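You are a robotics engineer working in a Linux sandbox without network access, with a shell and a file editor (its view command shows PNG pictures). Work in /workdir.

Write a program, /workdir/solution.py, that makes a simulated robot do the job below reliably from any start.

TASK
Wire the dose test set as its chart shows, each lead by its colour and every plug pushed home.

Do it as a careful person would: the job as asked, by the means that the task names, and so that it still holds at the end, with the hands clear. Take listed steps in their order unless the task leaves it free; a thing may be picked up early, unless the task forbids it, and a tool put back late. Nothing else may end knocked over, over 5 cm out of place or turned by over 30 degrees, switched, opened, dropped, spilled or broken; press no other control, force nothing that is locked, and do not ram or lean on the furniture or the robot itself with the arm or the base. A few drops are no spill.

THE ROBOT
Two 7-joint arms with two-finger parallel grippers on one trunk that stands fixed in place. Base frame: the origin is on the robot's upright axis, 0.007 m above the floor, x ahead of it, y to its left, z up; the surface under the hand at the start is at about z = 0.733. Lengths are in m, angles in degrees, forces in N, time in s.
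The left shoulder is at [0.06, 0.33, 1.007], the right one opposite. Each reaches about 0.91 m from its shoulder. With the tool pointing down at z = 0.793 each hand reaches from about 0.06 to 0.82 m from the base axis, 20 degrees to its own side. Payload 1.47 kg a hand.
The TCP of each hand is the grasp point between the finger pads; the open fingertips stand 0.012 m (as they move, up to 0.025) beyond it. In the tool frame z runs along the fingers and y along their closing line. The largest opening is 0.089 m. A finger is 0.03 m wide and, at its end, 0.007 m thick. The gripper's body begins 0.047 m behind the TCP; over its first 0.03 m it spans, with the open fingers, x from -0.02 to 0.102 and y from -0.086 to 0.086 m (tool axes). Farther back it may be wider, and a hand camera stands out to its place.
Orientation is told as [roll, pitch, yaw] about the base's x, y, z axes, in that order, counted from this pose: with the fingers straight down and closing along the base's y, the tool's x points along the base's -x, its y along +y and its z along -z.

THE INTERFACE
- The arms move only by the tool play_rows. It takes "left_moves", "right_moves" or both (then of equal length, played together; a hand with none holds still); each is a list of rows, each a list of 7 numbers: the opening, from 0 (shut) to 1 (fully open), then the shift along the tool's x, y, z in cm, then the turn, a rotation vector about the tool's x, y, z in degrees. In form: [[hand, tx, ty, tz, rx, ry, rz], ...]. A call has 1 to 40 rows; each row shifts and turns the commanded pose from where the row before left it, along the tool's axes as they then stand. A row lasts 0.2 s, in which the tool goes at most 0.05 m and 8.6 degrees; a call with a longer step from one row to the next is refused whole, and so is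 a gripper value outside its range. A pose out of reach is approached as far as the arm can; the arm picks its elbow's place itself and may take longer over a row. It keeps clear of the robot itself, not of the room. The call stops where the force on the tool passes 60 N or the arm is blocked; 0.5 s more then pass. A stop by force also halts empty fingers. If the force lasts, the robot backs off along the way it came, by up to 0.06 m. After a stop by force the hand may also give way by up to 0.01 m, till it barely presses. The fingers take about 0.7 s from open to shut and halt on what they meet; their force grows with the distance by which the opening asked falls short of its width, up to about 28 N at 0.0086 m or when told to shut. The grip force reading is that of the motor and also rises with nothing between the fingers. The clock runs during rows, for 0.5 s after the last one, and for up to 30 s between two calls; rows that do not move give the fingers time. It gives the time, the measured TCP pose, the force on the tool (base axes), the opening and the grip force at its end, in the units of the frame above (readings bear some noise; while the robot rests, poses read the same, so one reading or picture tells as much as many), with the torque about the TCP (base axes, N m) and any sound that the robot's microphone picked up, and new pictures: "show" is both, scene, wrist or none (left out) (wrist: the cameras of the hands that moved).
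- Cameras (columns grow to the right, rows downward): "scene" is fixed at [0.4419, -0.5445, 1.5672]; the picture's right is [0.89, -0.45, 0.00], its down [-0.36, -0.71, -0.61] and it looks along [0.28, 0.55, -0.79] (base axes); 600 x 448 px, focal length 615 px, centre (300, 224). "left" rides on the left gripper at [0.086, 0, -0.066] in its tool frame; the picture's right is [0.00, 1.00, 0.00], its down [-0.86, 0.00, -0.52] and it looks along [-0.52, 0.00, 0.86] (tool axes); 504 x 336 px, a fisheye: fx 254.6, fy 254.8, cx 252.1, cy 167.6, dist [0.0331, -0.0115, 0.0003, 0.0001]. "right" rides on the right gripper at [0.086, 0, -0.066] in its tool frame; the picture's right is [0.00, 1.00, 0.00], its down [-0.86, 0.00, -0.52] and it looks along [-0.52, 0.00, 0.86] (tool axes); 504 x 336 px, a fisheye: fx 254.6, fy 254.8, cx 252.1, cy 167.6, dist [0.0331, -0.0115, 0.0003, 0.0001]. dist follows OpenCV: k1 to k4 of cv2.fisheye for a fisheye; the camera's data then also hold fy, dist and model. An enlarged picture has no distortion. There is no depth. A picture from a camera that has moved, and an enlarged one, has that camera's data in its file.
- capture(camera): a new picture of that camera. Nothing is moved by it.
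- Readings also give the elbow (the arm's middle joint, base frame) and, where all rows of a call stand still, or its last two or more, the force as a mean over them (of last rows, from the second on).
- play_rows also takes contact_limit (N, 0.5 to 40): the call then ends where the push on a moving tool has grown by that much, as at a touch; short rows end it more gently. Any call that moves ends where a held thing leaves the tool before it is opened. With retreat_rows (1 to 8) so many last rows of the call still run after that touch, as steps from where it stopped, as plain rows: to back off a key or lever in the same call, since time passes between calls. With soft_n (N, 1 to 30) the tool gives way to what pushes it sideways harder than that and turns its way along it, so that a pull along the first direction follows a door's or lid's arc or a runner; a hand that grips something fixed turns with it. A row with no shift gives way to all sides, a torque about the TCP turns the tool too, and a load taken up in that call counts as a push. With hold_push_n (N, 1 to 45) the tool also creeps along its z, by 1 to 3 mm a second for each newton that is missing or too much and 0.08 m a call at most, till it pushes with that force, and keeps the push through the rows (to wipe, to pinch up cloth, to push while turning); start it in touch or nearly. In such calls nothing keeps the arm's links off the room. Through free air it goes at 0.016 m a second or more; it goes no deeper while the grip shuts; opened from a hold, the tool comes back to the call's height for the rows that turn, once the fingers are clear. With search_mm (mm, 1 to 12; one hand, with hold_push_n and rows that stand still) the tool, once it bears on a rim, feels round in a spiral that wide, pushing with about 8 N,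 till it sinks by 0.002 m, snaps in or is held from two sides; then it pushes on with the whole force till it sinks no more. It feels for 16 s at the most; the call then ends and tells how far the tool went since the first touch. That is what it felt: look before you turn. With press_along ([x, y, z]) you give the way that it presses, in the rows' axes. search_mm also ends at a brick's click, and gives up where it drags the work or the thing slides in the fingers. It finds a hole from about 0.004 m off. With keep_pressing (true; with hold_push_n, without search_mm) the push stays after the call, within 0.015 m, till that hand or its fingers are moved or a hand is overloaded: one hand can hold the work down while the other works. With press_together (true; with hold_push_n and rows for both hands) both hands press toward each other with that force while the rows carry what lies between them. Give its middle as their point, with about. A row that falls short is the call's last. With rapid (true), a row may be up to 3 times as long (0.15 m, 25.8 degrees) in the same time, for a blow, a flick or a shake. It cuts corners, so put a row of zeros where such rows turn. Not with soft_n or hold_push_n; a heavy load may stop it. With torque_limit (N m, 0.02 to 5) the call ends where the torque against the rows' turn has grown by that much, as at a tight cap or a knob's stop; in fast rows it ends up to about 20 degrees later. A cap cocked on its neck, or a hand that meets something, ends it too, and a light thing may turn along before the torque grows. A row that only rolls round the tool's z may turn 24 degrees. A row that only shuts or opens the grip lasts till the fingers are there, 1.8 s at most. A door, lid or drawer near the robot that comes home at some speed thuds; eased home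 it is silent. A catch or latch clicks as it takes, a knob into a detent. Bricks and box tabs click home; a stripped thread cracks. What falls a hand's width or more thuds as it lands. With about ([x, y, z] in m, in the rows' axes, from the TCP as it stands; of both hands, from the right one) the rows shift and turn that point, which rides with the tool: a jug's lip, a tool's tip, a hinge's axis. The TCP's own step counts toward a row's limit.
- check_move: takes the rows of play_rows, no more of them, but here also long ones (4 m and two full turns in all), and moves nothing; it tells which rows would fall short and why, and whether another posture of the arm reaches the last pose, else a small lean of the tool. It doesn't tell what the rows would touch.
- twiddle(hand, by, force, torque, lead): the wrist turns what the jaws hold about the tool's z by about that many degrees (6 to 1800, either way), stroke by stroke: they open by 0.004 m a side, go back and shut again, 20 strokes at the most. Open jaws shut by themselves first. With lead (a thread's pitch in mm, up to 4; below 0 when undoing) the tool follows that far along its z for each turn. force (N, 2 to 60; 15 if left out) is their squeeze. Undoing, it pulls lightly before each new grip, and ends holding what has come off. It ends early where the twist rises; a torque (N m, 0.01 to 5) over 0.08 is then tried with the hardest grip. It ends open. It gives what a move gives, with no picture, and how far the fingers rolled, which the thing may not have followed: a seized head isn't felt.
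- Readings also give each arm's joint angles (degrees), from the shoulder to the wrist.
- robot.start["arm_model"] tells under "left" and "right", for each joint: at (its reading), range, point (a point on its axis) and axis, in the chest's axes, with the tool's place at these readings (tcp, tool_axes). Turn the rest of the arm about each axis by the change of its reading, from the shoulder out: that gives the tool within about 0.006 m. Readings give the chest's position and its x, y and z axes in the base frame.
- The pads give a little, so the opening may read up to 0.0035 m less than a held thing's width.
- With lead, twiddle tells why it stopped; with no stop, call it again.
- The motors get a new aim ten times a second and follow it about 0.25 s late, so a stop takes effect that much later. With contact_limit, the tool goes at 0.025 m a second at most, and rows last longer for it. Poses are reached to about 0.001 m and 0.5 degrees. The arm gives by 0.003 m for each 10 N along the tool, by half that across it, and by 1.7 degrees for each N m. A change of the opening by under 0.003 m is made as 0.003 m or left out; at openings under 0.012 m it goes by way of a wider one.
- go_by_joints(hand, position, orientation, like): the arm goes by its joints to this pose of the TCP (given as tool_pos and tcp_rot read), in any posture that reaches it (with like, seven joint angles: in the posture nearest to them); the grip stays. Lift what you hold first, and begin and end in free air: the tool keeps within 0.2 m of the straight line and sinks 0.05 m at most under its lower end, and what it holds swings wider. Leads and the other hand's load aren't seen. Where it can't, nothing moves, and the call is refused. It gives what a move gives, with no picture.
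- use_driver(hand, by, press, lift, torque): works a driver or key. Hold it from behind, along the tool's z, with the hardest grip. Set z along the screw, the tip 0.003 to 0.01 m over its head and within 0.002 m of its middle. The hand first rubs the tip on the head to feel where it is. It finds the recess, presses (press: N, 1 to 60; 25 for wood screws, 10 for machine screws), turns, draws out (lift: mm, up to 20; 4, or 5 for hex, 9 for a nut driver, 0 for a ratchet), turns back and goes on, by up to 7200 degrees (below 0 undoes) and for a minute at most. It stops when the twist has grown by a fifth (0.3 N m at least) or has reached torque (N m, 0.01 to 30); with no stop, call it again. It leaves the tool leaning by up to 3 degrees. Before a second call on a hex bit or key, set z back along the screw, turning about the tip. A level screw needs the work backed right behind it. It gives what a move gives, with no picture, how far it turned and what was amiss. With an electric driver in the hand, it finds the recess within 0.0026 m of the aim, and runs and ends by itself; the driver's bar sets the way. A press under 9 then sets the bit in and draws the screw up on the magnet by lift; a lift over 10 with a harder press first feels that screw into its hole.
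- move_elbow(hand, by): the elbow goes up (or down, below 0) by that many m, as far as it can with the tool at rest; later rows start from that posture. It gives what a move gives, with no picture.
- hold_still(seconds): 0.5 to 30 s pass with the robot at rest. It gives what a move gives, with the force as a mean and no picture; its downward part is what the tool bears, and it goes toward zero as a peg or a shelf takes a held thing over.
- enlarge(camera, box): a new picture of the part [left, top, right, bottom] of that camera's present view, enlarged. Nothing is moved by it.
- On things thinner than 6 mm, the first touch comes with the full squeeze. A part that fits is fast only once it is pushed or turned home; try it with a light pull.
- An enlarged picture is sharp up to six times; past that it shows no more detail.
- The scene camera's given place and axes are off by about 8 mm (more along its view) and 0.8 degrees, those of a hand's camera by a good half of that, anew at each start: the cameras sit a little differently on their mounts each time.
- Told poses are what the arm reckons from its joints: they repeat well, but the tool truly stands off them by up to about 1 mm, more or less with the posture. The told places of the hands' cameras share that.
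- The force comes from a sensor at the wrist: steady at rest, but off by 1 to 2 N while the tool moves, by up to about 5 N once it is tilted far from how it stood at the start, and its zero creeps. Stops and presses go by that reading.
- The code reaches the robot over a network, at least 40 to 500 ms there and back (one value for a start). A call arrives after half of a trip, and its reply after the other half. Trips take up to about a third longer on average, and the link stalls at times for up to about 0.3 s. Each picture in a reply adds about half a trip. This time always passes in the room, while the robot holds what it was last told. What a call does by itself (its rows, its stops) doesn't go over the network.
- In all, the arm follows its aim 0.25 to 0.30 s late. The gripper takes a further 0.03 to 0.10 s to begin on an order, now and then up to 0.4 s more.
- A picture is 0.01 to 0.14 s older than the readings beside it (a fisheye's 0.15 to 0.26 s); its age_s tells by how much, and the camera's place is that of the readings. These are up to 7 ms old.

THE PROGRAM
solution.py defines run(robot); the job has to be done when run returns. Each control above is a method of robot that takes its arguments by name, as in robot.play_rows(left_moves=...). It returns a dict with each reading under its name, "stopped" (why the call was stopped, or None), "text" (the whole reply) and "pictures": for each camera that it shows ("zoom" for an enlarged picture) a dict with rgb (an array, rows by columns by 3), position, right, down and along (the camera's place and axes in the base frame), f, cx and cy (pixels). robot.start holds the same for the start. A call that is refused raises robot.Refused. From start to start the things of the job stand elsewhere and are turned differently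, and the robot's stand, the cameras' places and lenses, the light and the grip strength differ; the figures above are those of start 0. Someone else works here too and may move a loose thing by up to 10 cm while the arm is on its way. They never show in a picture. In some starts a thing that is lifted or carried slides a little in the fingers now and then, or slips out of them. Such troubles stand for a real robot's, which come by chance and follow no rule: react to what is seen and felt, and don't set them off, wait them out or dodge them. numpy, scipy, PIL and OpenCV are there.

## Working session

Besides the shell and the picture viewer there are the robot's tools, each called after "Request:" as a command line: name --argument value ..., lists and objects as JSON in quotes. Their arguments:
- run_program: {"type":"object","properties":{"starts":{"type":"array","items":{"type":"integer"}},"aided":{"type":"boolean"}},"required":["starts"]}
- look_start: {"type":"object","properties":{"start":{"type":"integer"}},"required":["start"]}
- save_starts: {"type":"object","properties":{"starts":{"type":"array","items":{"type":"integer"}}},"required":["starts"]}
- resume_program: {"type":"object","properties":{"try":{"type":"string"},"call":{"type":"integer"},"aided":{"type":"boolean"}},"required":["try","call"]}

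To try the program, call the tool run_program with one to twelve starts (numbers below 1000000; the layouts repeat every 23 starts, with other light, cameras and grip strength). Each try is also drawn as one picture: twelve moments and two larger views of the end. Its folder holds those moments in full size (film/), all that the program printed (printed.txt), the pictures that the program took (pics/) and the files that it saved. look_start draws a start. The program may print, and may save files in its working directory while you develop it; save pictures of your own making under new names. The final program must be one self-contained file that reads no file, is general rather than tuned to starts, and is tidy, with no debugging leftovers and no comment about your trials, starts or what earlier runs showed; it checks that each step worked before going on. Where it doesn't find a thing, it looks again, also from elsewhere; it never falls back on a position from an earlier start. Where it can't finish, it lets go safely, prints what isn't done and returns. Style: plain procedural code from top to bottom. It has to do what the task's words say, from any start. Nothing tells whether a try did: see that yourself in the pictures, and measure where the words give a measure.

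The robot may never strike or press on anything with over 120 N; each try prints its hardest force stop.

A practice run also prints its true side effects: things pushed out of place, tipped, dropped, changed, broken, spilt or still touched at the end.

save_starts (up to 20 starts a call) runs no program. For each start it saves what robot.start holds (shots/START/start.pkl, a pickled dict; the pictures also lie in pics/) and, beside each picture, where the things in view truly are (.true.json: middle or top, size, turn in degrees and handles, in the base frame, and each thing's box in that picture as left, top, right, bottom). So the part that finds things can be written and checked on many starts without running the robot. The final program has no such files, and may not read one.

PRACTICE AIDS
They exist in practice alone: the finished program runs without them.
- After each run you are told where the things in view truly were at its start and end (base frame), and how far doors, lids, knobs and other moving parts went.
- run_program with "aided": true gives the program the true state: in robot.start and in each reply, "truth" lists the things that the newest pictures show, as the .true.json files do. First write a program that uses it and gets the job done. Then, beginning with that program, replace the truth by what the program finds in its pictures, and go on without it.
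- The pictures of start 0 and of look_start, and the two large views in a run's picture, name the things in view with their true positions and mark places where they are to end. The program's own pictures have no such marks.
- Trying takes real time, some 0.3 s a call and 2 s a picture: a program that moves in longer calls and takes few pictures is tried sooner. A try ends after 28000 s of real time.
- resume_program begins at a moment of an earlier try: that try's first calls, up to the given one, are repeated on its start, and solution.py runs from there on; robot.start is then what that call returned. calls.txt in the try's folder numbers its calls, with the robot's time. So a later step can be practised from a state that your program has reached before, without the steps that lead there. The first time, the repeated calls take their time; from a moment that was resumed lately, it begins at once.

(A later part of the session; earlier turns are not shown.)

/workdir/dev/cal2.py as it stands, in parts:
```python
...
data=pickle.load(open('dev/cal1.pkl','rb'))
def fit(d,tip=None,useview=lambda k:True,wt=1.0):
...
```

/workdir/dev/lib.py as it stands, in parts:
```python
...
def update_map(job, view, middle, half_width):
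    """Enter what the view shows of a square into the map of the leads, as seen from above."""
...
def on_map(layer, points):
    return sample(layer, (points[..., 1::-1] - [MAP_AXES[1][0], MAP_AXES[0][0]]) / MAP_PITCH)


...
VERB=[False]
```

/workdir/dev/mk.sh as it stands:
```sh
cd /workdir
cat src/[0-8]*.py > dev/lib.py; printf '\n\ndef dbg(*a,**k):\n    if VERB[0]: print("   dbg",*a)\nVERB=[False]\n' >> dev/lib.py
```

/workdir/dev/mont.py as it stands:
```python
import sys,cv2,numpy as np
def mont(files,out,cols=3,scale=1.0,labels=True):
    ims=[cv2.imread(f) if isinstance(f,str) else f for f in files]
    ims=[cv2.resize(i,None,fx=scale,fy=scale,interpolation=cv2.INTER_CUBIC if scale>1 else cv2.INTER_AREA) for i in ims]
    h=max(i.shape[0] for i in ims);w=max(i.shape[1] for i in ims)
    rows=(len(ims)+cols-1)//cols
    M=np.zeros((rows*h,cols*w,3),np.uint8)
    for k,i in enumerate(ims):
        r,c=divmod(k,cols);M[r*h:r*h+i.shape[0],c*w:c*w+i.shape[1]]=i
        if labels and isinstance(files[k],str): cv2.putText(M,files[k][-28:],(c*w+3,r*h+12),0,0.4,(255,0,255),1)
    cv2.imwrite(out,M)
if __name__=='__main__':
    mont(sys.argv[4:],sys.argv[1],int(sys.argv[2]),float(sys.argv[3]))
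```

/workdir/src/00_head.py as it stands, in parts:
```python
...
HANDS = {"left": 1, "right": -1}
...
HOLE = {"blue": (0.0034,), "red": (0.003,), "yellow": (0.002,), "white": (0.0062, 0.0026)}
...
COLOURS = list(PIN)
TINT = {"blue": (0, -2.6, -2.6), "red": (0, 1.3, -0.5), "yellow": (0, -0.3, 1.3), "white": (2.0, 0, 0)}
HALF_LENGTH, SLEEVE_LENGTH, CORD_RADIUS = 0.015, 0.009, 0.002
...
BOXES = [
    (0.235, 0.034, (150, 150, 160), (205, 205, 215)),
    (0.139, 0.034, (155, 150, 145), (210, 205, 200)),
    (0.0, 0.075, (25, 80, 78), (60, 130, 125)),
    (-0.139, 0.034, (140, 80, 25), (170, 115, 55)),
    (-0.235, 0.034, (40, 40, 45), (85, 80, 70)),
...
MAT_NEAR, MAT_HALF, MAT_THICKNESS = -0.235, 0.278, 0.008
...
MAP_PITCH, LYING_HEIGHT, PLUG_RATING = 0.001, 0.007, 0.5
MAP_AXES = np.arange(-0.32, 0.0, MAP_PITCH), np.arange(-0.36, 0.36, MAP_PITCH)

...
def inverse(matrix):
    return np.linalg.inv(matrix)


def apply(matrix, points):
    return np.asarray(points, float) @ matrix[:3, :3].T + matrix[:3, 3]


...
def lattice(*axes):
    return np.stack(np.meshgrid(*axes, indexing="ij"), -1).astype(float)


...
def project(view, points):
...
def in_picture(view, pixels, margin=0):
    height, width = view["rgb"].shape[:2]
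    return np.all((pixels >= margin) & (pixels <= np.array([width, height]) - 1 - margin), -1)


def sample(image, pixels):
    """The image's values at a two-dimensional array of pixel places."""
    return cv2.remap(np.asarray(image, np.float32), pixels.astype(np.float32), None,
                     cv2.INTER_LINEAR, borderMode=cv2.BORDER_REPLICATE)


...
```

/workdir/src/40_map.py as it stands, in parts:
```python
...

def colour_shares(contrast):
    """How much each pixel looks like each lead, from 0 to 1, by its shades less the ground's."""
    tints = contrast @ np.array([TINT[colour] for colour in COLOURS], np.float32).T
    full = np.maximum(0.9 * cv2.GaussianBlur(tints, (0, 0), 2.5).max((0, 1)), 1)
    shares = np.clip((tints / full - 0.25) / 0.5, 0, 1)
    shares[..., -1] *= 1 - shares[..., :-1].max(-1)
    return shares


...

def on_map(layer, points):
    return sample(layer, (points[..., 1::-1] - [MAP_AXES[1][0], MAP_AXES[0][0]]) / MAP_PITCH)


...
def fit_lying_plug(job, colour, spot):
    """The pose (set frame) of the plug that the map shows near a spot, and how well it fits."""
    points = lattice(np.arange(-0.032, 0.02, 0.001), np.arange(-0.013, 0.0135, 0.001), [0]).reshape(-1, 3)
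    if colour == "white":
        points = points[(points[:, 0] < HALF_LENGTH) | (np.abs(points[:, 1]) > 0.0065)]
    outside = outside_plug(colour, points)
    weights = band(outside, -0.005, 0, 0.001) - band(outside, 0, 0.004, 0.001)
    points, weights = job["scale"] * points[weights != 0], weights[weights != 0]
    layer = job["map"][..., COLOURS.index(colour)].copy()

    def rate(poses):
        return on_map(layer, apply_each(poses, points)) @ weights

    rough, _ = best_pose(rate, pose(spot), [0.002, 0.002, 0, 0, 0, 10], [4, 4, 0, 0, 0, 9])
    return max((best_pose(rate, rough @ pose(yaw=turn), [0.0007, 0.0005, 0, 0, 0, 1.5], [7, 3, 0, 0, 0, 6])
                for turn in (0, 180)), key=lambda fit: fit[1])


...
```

View /workdir/view/maps.png

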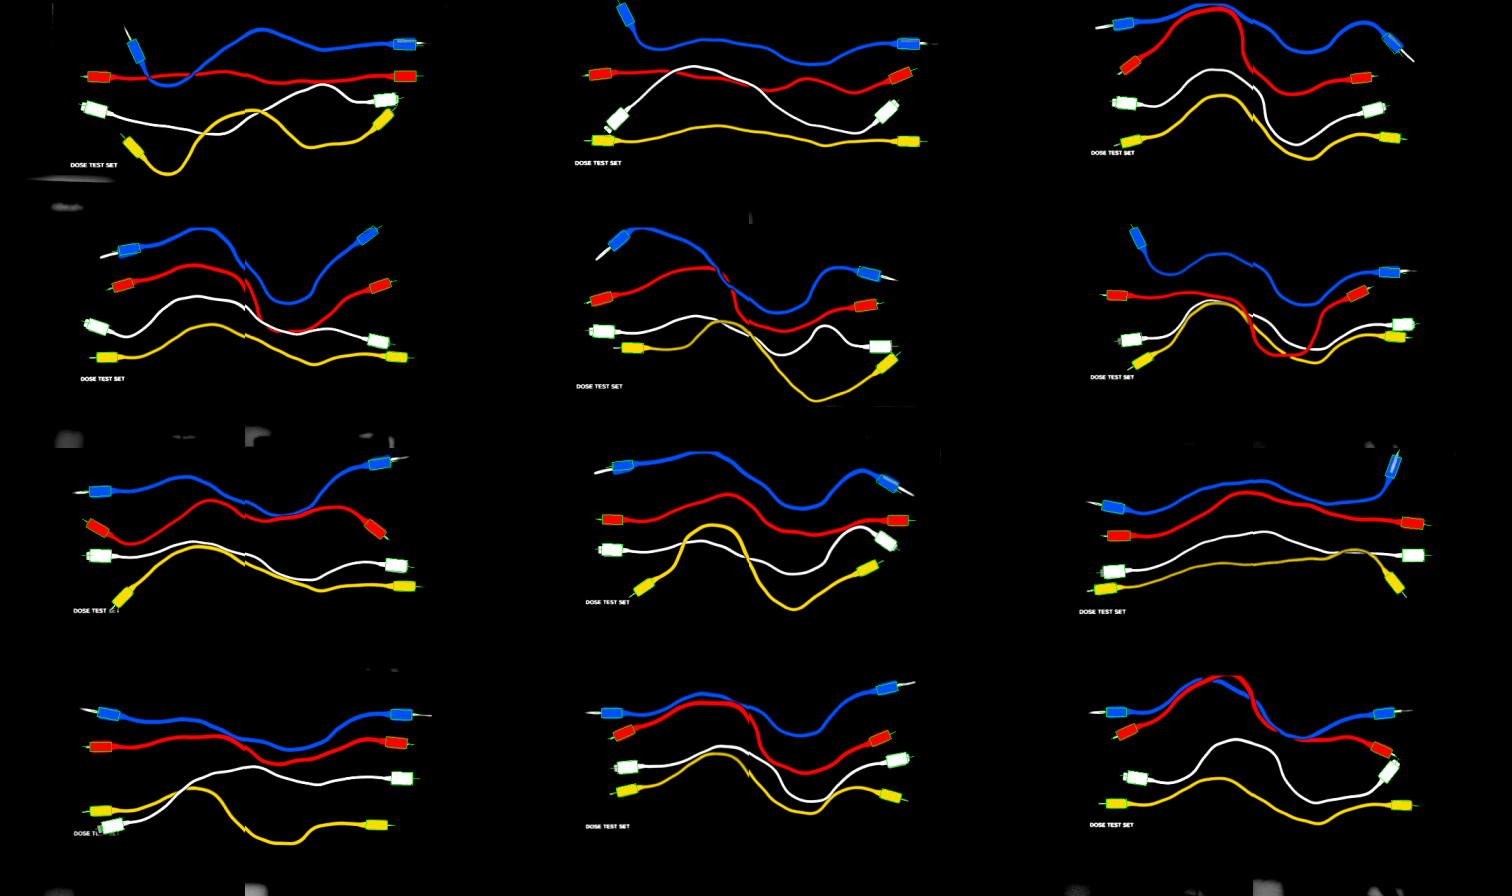

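```bash
cd /workdir && python3 - <<'E'
p='/workdir/src/40_map.py'; s=open(p).read()
s=s.replace('''    if colour == "white":
        points = points[(points[:, 0] < HALF_LENGTH) | (np.abs(points[:, 1]) > 0.0065)]
''','''    glossy_top = np.all(np.abs(points[:, :2]) < [0.012, 0.0025], -1)
    blade = (points[:, 0] > HALF_LENGTH) & (np.abs(points[:, 1]) < 0.0065) & (colour == "white")
    points = points[~glossy_top & ~blade]
''')
open(p,'w').write(s)
E
sh dev/mk.sh; python3 dev/t_map.py | awk '/dbg/{printf "%s", substr($0,7); next}{print ""}'; grep -rh "check_move" runs/*/calls.txt | head -2; python3 - <<'E'
import pickle
d=pickle.load(open('/workdir/shots/0/start.pkl','rb'))
print(d['arm_model']['left'])
E
grep -h "search\|snap\|stopped" runs/006_start0/printed.txt | cut -c1-400 | head -12
```

```text
 blue [0.82, 0.58] red [0.75, 0.77] yellow [0.81, 0.84] white [0.86, 0.86]
 blue [0.78, 0.58] red [0.74, 0.76] yellow [0.81, 0.82] white [0.87, 0.84]
 blue [0.61, 0.46] red [0.71, 0.71, 0.39, 0.43, 0.4] yellow [0.81, 0.8] white [0.84, 0.84]
 blue [0.46, 0.71] red [0.71, 0.73, 0.52] yellow [0.79, 0.81] white [0.85, 0.85]
 blue [0.6, 0.59] red [0.74, 0.75] yellow [0.81, 0.81] white [0.85, 0.85]
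 blue [0.78, 0.62] red [0.72, 0.74] yellow [0.76, 0.81] white [0.84, 0.85]
 blue [0.7, 0.64] red [0.75, 0.79] yellow [0.81, 0.8] white [0.84, 0.85]
 blue [0.59, 0.53, 0.42] red [0.66, 0.73] yellow [0.78, 0.8] white [0.83, 0.82]
 blue [0.74, 0.75] red [0.71, 0.76] yellow [0.79, 0.81] white [0.84, 0.86]
 blue [0.68, 0.65] red [0.69, 0.71, 0.45] yellow [0.8, 0.83] white [0.83, 0.84, 0.25]
 blue [0.64, 0.69] red [0.68, 0.68, 0.4, 0.41] yellow [0.79, 0.79] white [0.81, 0.82]
 blue [0.67, 0.68, 0.46] red [0.7, 0.71, 0.42, 0.42] yellow [0.81, 0.81] white [0.83, 0.86, 0.12]
{'at': [52.2, -16.34, -24.81, 115.7, -6.9, 79.25, -150.47], 'range': [[-175.0, 175.0], [-116.0, 118.0], [-175.0, 175.0], [-3.0, 181.0], [-175.0, 175.0], [-95.0, 178.0], [-175.0, 175.0]], 'point': [[0.06, 0.33, 0.0], [0.06, 0.33, 0.0], [0.0095, 0.3951, 0.2812], [0.0549, 0.3725, 0.2946], [0.3646, 0.2075, 0.3065], [0.3646, 0.2075, 0.3065], [0.4308, 0.17, 0.2095]], 'axis': [[0.0, 0.0, -1.0], [0.7901, 0.6129, 0.0], [0.1725, -0.2223, -0.9596], [0.4704, 0.8745, -0.118], [-0.8546, 0.4848, 0.186], [0.4934, 0.8698, 0.0], [-0.0006, 0.0003, 1.0]], 'slides': [False, False, False, False, False, False, False], 'tcp': [0.4309, 0.1699, 0.0597], 'tool_axes': [[-1.0, 0.0006, -0.0006], [0.0006, 1.0, -0.0003], [0.0006, -0.0003, -1.0]]}
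search [ 42.96 244.15  64.9 ] [0.3, -19.2, 5.6] [-0.25 -0.48 -1.5 ] [0.09, -0.14, 0.02] 0.0136 28.0 stopped in row 5 (left hand): it sank and bears again, or is held from two sides; the commanded pose is now the measured one ['the left tool went since the first touch: [0.0184, 0.0021, 0.0013]', 'stopped in row 5 (left hand): it sank and bears again, or is held from two sides; the commanded pose is
soft20 [ 53.52 244.24  65.  ] [0.4, -17.2, 5.3] [-16.79   0.05   0.2 ] [0.07, 0.06, 0.04] 0.014 28.2 None ['heard: snap']
contact [40.24 20.3  64.  ] [-0.1, -19.9, 5.6] [-0.7   0.98 -1.9 ] [0.08, -0.08, 0.06] 0.014 27.7 stopped in row 9 (left hand): the force on the tool changed by as much as was asked; the commanded pose now lies on the row's line, as far along as the tool got ["stopped in row 9 (left hand): the force on the tool changed by as much as was asked; the commanded pose now lies on the row's line, as far 
soft15 [47.92 20.6  64.8 ] [0.0, -18.7, 5.3] [-16.15   2.3    1.4 ] [0.09, 0.13, 0.03] 0.014 28.3 None ['heard: snap']
```

```bash
cd /workdir && cat > dev/t_map2.py <<'E'
from t_map import *
VERB[0]=False
ims=[]
for s in (2,3):
    log,D=pickle.load(open(f'runs/007_start{s}/log.pkl','rb'))
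    (sk,fr,sc),m=cal2.fit(cal2.data[s],np.array([14.1,49.9,12])/1000,wt=3)
    job=dict(scale=sc,set=fr,map=np.zeros((len(MAP_AXES[0]),len(MAP_AXES[1]),4),np.float32))
    v=D[1][2]['view'];v['camera']=v['told']@sk[v['hand']]
    update_map(job,v,[-0.17,0.18*HANDS[v['hand']]],0.19)
    g=lattice(np.arange(0,-.11,-.0004),np.arange(0,-.27,-.0004),[.007])[:,:,0]
    ims.append(sample(v['rgb'],project(v,apply(fr,g)))[:,:,::-1].astype(np.uint8))
    ims.append((on_map(job['map'],g)@np.array([[255,80,0],[0,0,255],[0,220,255],[255,255,255]])).clip(0,255).astype(np.uint8))
mont(ims,'view/maps.png',2,1)
E
python3 dev/t_map2.py
```

```text
(no output)
```

View /workdir/view/maps.png

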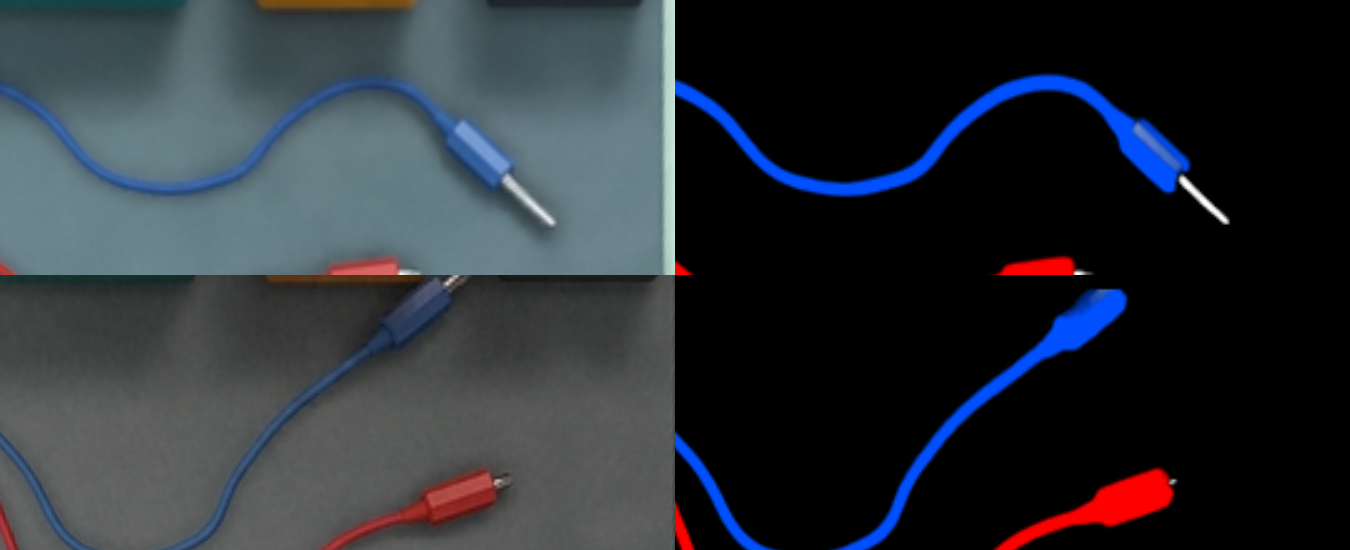

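```bash
cd /workdir && python3 - <<'E'
p='/workdir/src/40_map.py'; s=open(p).read()
a=s.index("def colour_shares"); b=s.index("def on_map")
s=s[:a]+'''def bare_ground(seen, region):
    """The colour of the bare ground in a region, carried on smoothly under what lies on it."""
    if region.sum() < 100:
        return seen
    usual = np.median(seen[region], 0)
    ratio = np.log(seen / usual)
    bare = (region & (np.abs(ratio.mean(-1) + 0.25) < 0.45) & (np.ptp(ratio, axis=-1) < 0.1)).astype(np.float32)
    spread = cv2.GaussianBlur((seen - usual) * bare[..., None], (0, 0), 12)
    return usual + spread / (cv2.GaussianBlur(bare, (0, 0), 12)[..., None] + 0.02)


def update_map(job, view, middle, half_width):
    """Enter a square into the map: how much each place, seen from above, looks like each lead."""
    spans = [np.flatnonzero(np.abs(axis - at) <= half_width) for axis, at in zip(MAP_AXES, middle)]
    points = lattice(MAP_AXES[0][spans[0]], MAP_AXES[1][spans[1]], [LYING_HEIGHT])[:, :, 0]
    pixels = project(view, apply(job["set"], points))
    seen, shown = sample(cv2.GaussianBlur(view["rgb"], (0, 0), 0.6), pixels) + 10, in_picture(view, pixels)
    eye = (inverse(job["set"]) @ view["camera"])[:3, 3]
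    below = (eye + (points - eye) * eye[2] / (eye[2] - LYING_HEIGHT)) / job["scale"]
    off_mat = np.maximum(MAT_NEAR - below[..., 0], np.abs(below[..., 1]) - MAT_HALF)
    before_boxes = shown & (below[..., 0] < -0.002)
    mat = bare_ground(seen, before_boxes & (off_mat < -0.003))
    table = bare_ground(seen, before_boxes & (off_mat > 0.003) & (off_mat < 0.03))
    contrast = (seen - np.where(off_mat[..., None] < -0.003, mat, table)) / mat
    tints = contrast @ np.array([TINT[colour] for colour in COLOURS], np.float32).T
    full = 0.8 * cv2.GaussianBlur(tints * before_boxes[..., None], (0, 0), 2.5).max((0, 1))
    shares = np.clip((tints / np.maximum(full, 1) - 0.2) / 0.5, 0, 1)
    shares[..., -1] *= 1 - shares[..., :-1].max(-1)
    for along, half, *_ in BOXES:
        front = shown & ~before_boxes & (np.abs(below[..., 1] - along) < half + 0.004)
        if front.any():
            shares[front] *= np.percentile(shares[front], 60, axis=0) < 0.2
    part = np.ix_(*spans)
    job["map"][part] = np.where(shown[..., None], shares, job["map"][part])


'''+s[b:]
s=s.replace('''    glossy_top = np.all(np.abs(points[:, :2]) < [0.012, 0.0025], -1)
    blade = (points[:, 0] > HALF_LENGTH) & (np.abs(points[:, 1]) < 0.0065) & (colour == "white")
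    points = points[~glossy_top & ~blade]
''','''    if colour == "white":
        points = points[(points[:, 0] < HALF_LENGTH) | (np.abs(points[:, 1]) > HOLE[colour][0])]
''')
open(p,'w').write(s)
p='/workdir/src/00_head.py'; s=open(p).read()
import re
s=re.sub(r'TINT = .*\n','TINT = {"blue": (-2.4, 0, 2.4), "red": (1.0, -1.4, 0.4), "yellow": (0, 1.3, -1.3), "white": (0, 0.7, 0.8)}\n',s)
s=s.replace("np.arange(-0.32, 0.0, MAP_PITCH)","np.arange(-0.32, 0.006, MAP_PITCH)")
open(p,'w').write(s)
E
sh dev/mk.sh; python3 dev/t_map.py | awk '/dbg/{printf "%s", substr($0,7); next}{print ""; print}'
```

```text
 blue [0.68, 0.79, 0.44, 0.06] red [0.75, 0.75] yellow [0.84, 0.83] white [0.86, 0.83]
0 8 1.6s [ 1.6  0.4 -0.  -0.9 -0.5  1.1  1.1 -0.4 -1.2  0.5  0.6 -0.6 -1.4  0.2  2.  -1.5 -1.9 -0.4 -0.4 -3.4 -1.4 -0.4  1.6 -2.4]
 blue [0.64, 0.76, 0.12, 0.16] red [0.75, 0.77] yellow [0.83, 0.83] white [0.87, 0.83]
1 8 1.5s [ 2.8  1.1  1.1  0.4  1.2  0.2  1.5 -0.3  0.2 -0.4 -0.8 -1.  -0.6 -1.1 -0.1 -0.9 -1.5  0.5 -0.5 -2.  -1.  -2.  -0.5 -2.5]
 blue [0.61, 0.67, 0.08, 0.06, 0.07, 0.41, 0.39, 0.46] red [0.73, 0.72, 0.41, 0.42] yellow [0.81, 0.81] white [0.72, 0.63]
2 8 2.0s [ 0.2 -0.1  0.1  0.5  1.1 -0.1  0.4  0.4 -0.3  0.2 -0.8  0.7 -1.   0.5 -0.2 -0.9  0.8 -3.7 -0.7 -2.2 -0.7 -1.7 -2.2 -0.2]
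 blue [0.66, 0.74, 0.46] red [0.74, 0.76, 0.5] yellow [0.81, 0.82] white [0.82, 0.81, 0.11, 0.29]
3 8 1.5s [ 2.1  0.4  1.2  0.4  1.7  0.9  0.8  1.3 -1.9  0.3 -0.3 -0.9  0.4  0.1 -0.1  0.1 -0.2 -3.2  0.3 -3.7 -0.2 -1.7 -1.7 -0.2]
 blue [0.63, 0.7] red [0.74, 0.76] yellow [0.82, 0.84] white [0.81, 0.81]
4 8 1.1s [ 0.5  0.1  0.1 -0.2  1.1 -0.7  0.6 -0.5  0.7  1.6  1.1  0.1  0.6  0.3  1.3 -0.3 -0.1 -0.1 -0.6 -2.1 -0.6 -1.6 -0.1 -3.1]
 blue [0.65, 0.76] red [0.72, 0.73] yellow [0.75, 0.82] white [0.86, 0.8]
5 8 1.1s [-0.3  0.5  0.2  0.4  0.7  0.7  0.9  0.1  1.5 -1.   2.2 -1.1  1.4 -0.4  0.5  2.  -1.6 -0.6 -1.6  0.4 -1.1  0.9  1.4 -1.6]
 blue [0.64, 0.68, 0.4] red [0.76, 0.79] yellow [0.82, 0.82] white [0.84, 0.82]
6 8 1.2s [ 0.5  1.  -0.1 -0.5  0.4  1.9  1.3  0.7  1.3  0.2  0.9  0.5  1.   0.8  0.9  0.3 -3.3 -0.3 -1.8 -0.3 -1.8 -0.3  1.2 -1.3]
 blue [0.57, 0.63, 0.42] red [0.68, 0.73] yellow [0.77, 0.82] white [0.78, 0.78]
7 8 1.1s [-0.6 -3.2 -1.6 -1.6 -1.1 -1.  -0.9 -0.1  0.2 -2.5  0.5 -1.2  1.   0.2 -1.4 -0.  -4.4 -3.4 -2.4  0.6 -1.4  0.1  0.6 -2.4]
 blue [0.72, 0.76] red [0.74, 0.76] yellow [0.81, 0.82] white [0.83, 0.79]
8 8 1.1s [ 2.   0.3 -0.8  0.  -0.3  0.5  0.8 -0.3  0.2  0.  -0.7  0.3  0.5  0.   0.8 -0.1 -0.6 -2.6 -3.1  0.9 -1.1 -3.1  1.4 -2.1]
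 blue [0.65, 0.67, 0.41] red [0.75, 0.76] yellow [0.82, 0.84] white [0.35, 0.84, 0.81, 0.15]
9 8 1.3s [ 1.2  0.4 -0.1 -0.5 -0.2 -0.1  0.4  0.8 -0.   0.3  0.7  0.2 -0.4  0.8  1.2  0.7 -1.7  0.3 -2.2 -0.7 -0.7 -1.7  1.8 -2.2]
 blue [0.65, 0.67] red [0.72, 0.74, 0.39, 0.39] yellow [0.79, 0.79] white [0.82, 0.83]
10 8 1.2s [ 0.8 -0.3 -1.   1.  -0.3  0.6 -0.7  0.5  1.5 -0.3 -0.5  0.4 -1.2  1.6 -0.7  1.6 -2.8  0.2 -0.8 -2.3 -0.3 -1.3  0.7 -2.8]
 blue [0.65, 0.66, 0.46] red [0.71, 0.73, 0.42] yellow [0.8, 0.81] white [0.82, 0.87, 0.25, 0.35, 0.11]
11 8 1.6s [-1.5  0.8 -1.2 -0.3  1.  -1.3 -1.4  1.  -1.5 -0.4 -2.7 -0.6  0.3 -2.2  0.1  0.  -0.5 -4.  -0.5 -3.  -1.  -2.   1.  -3.5]
```

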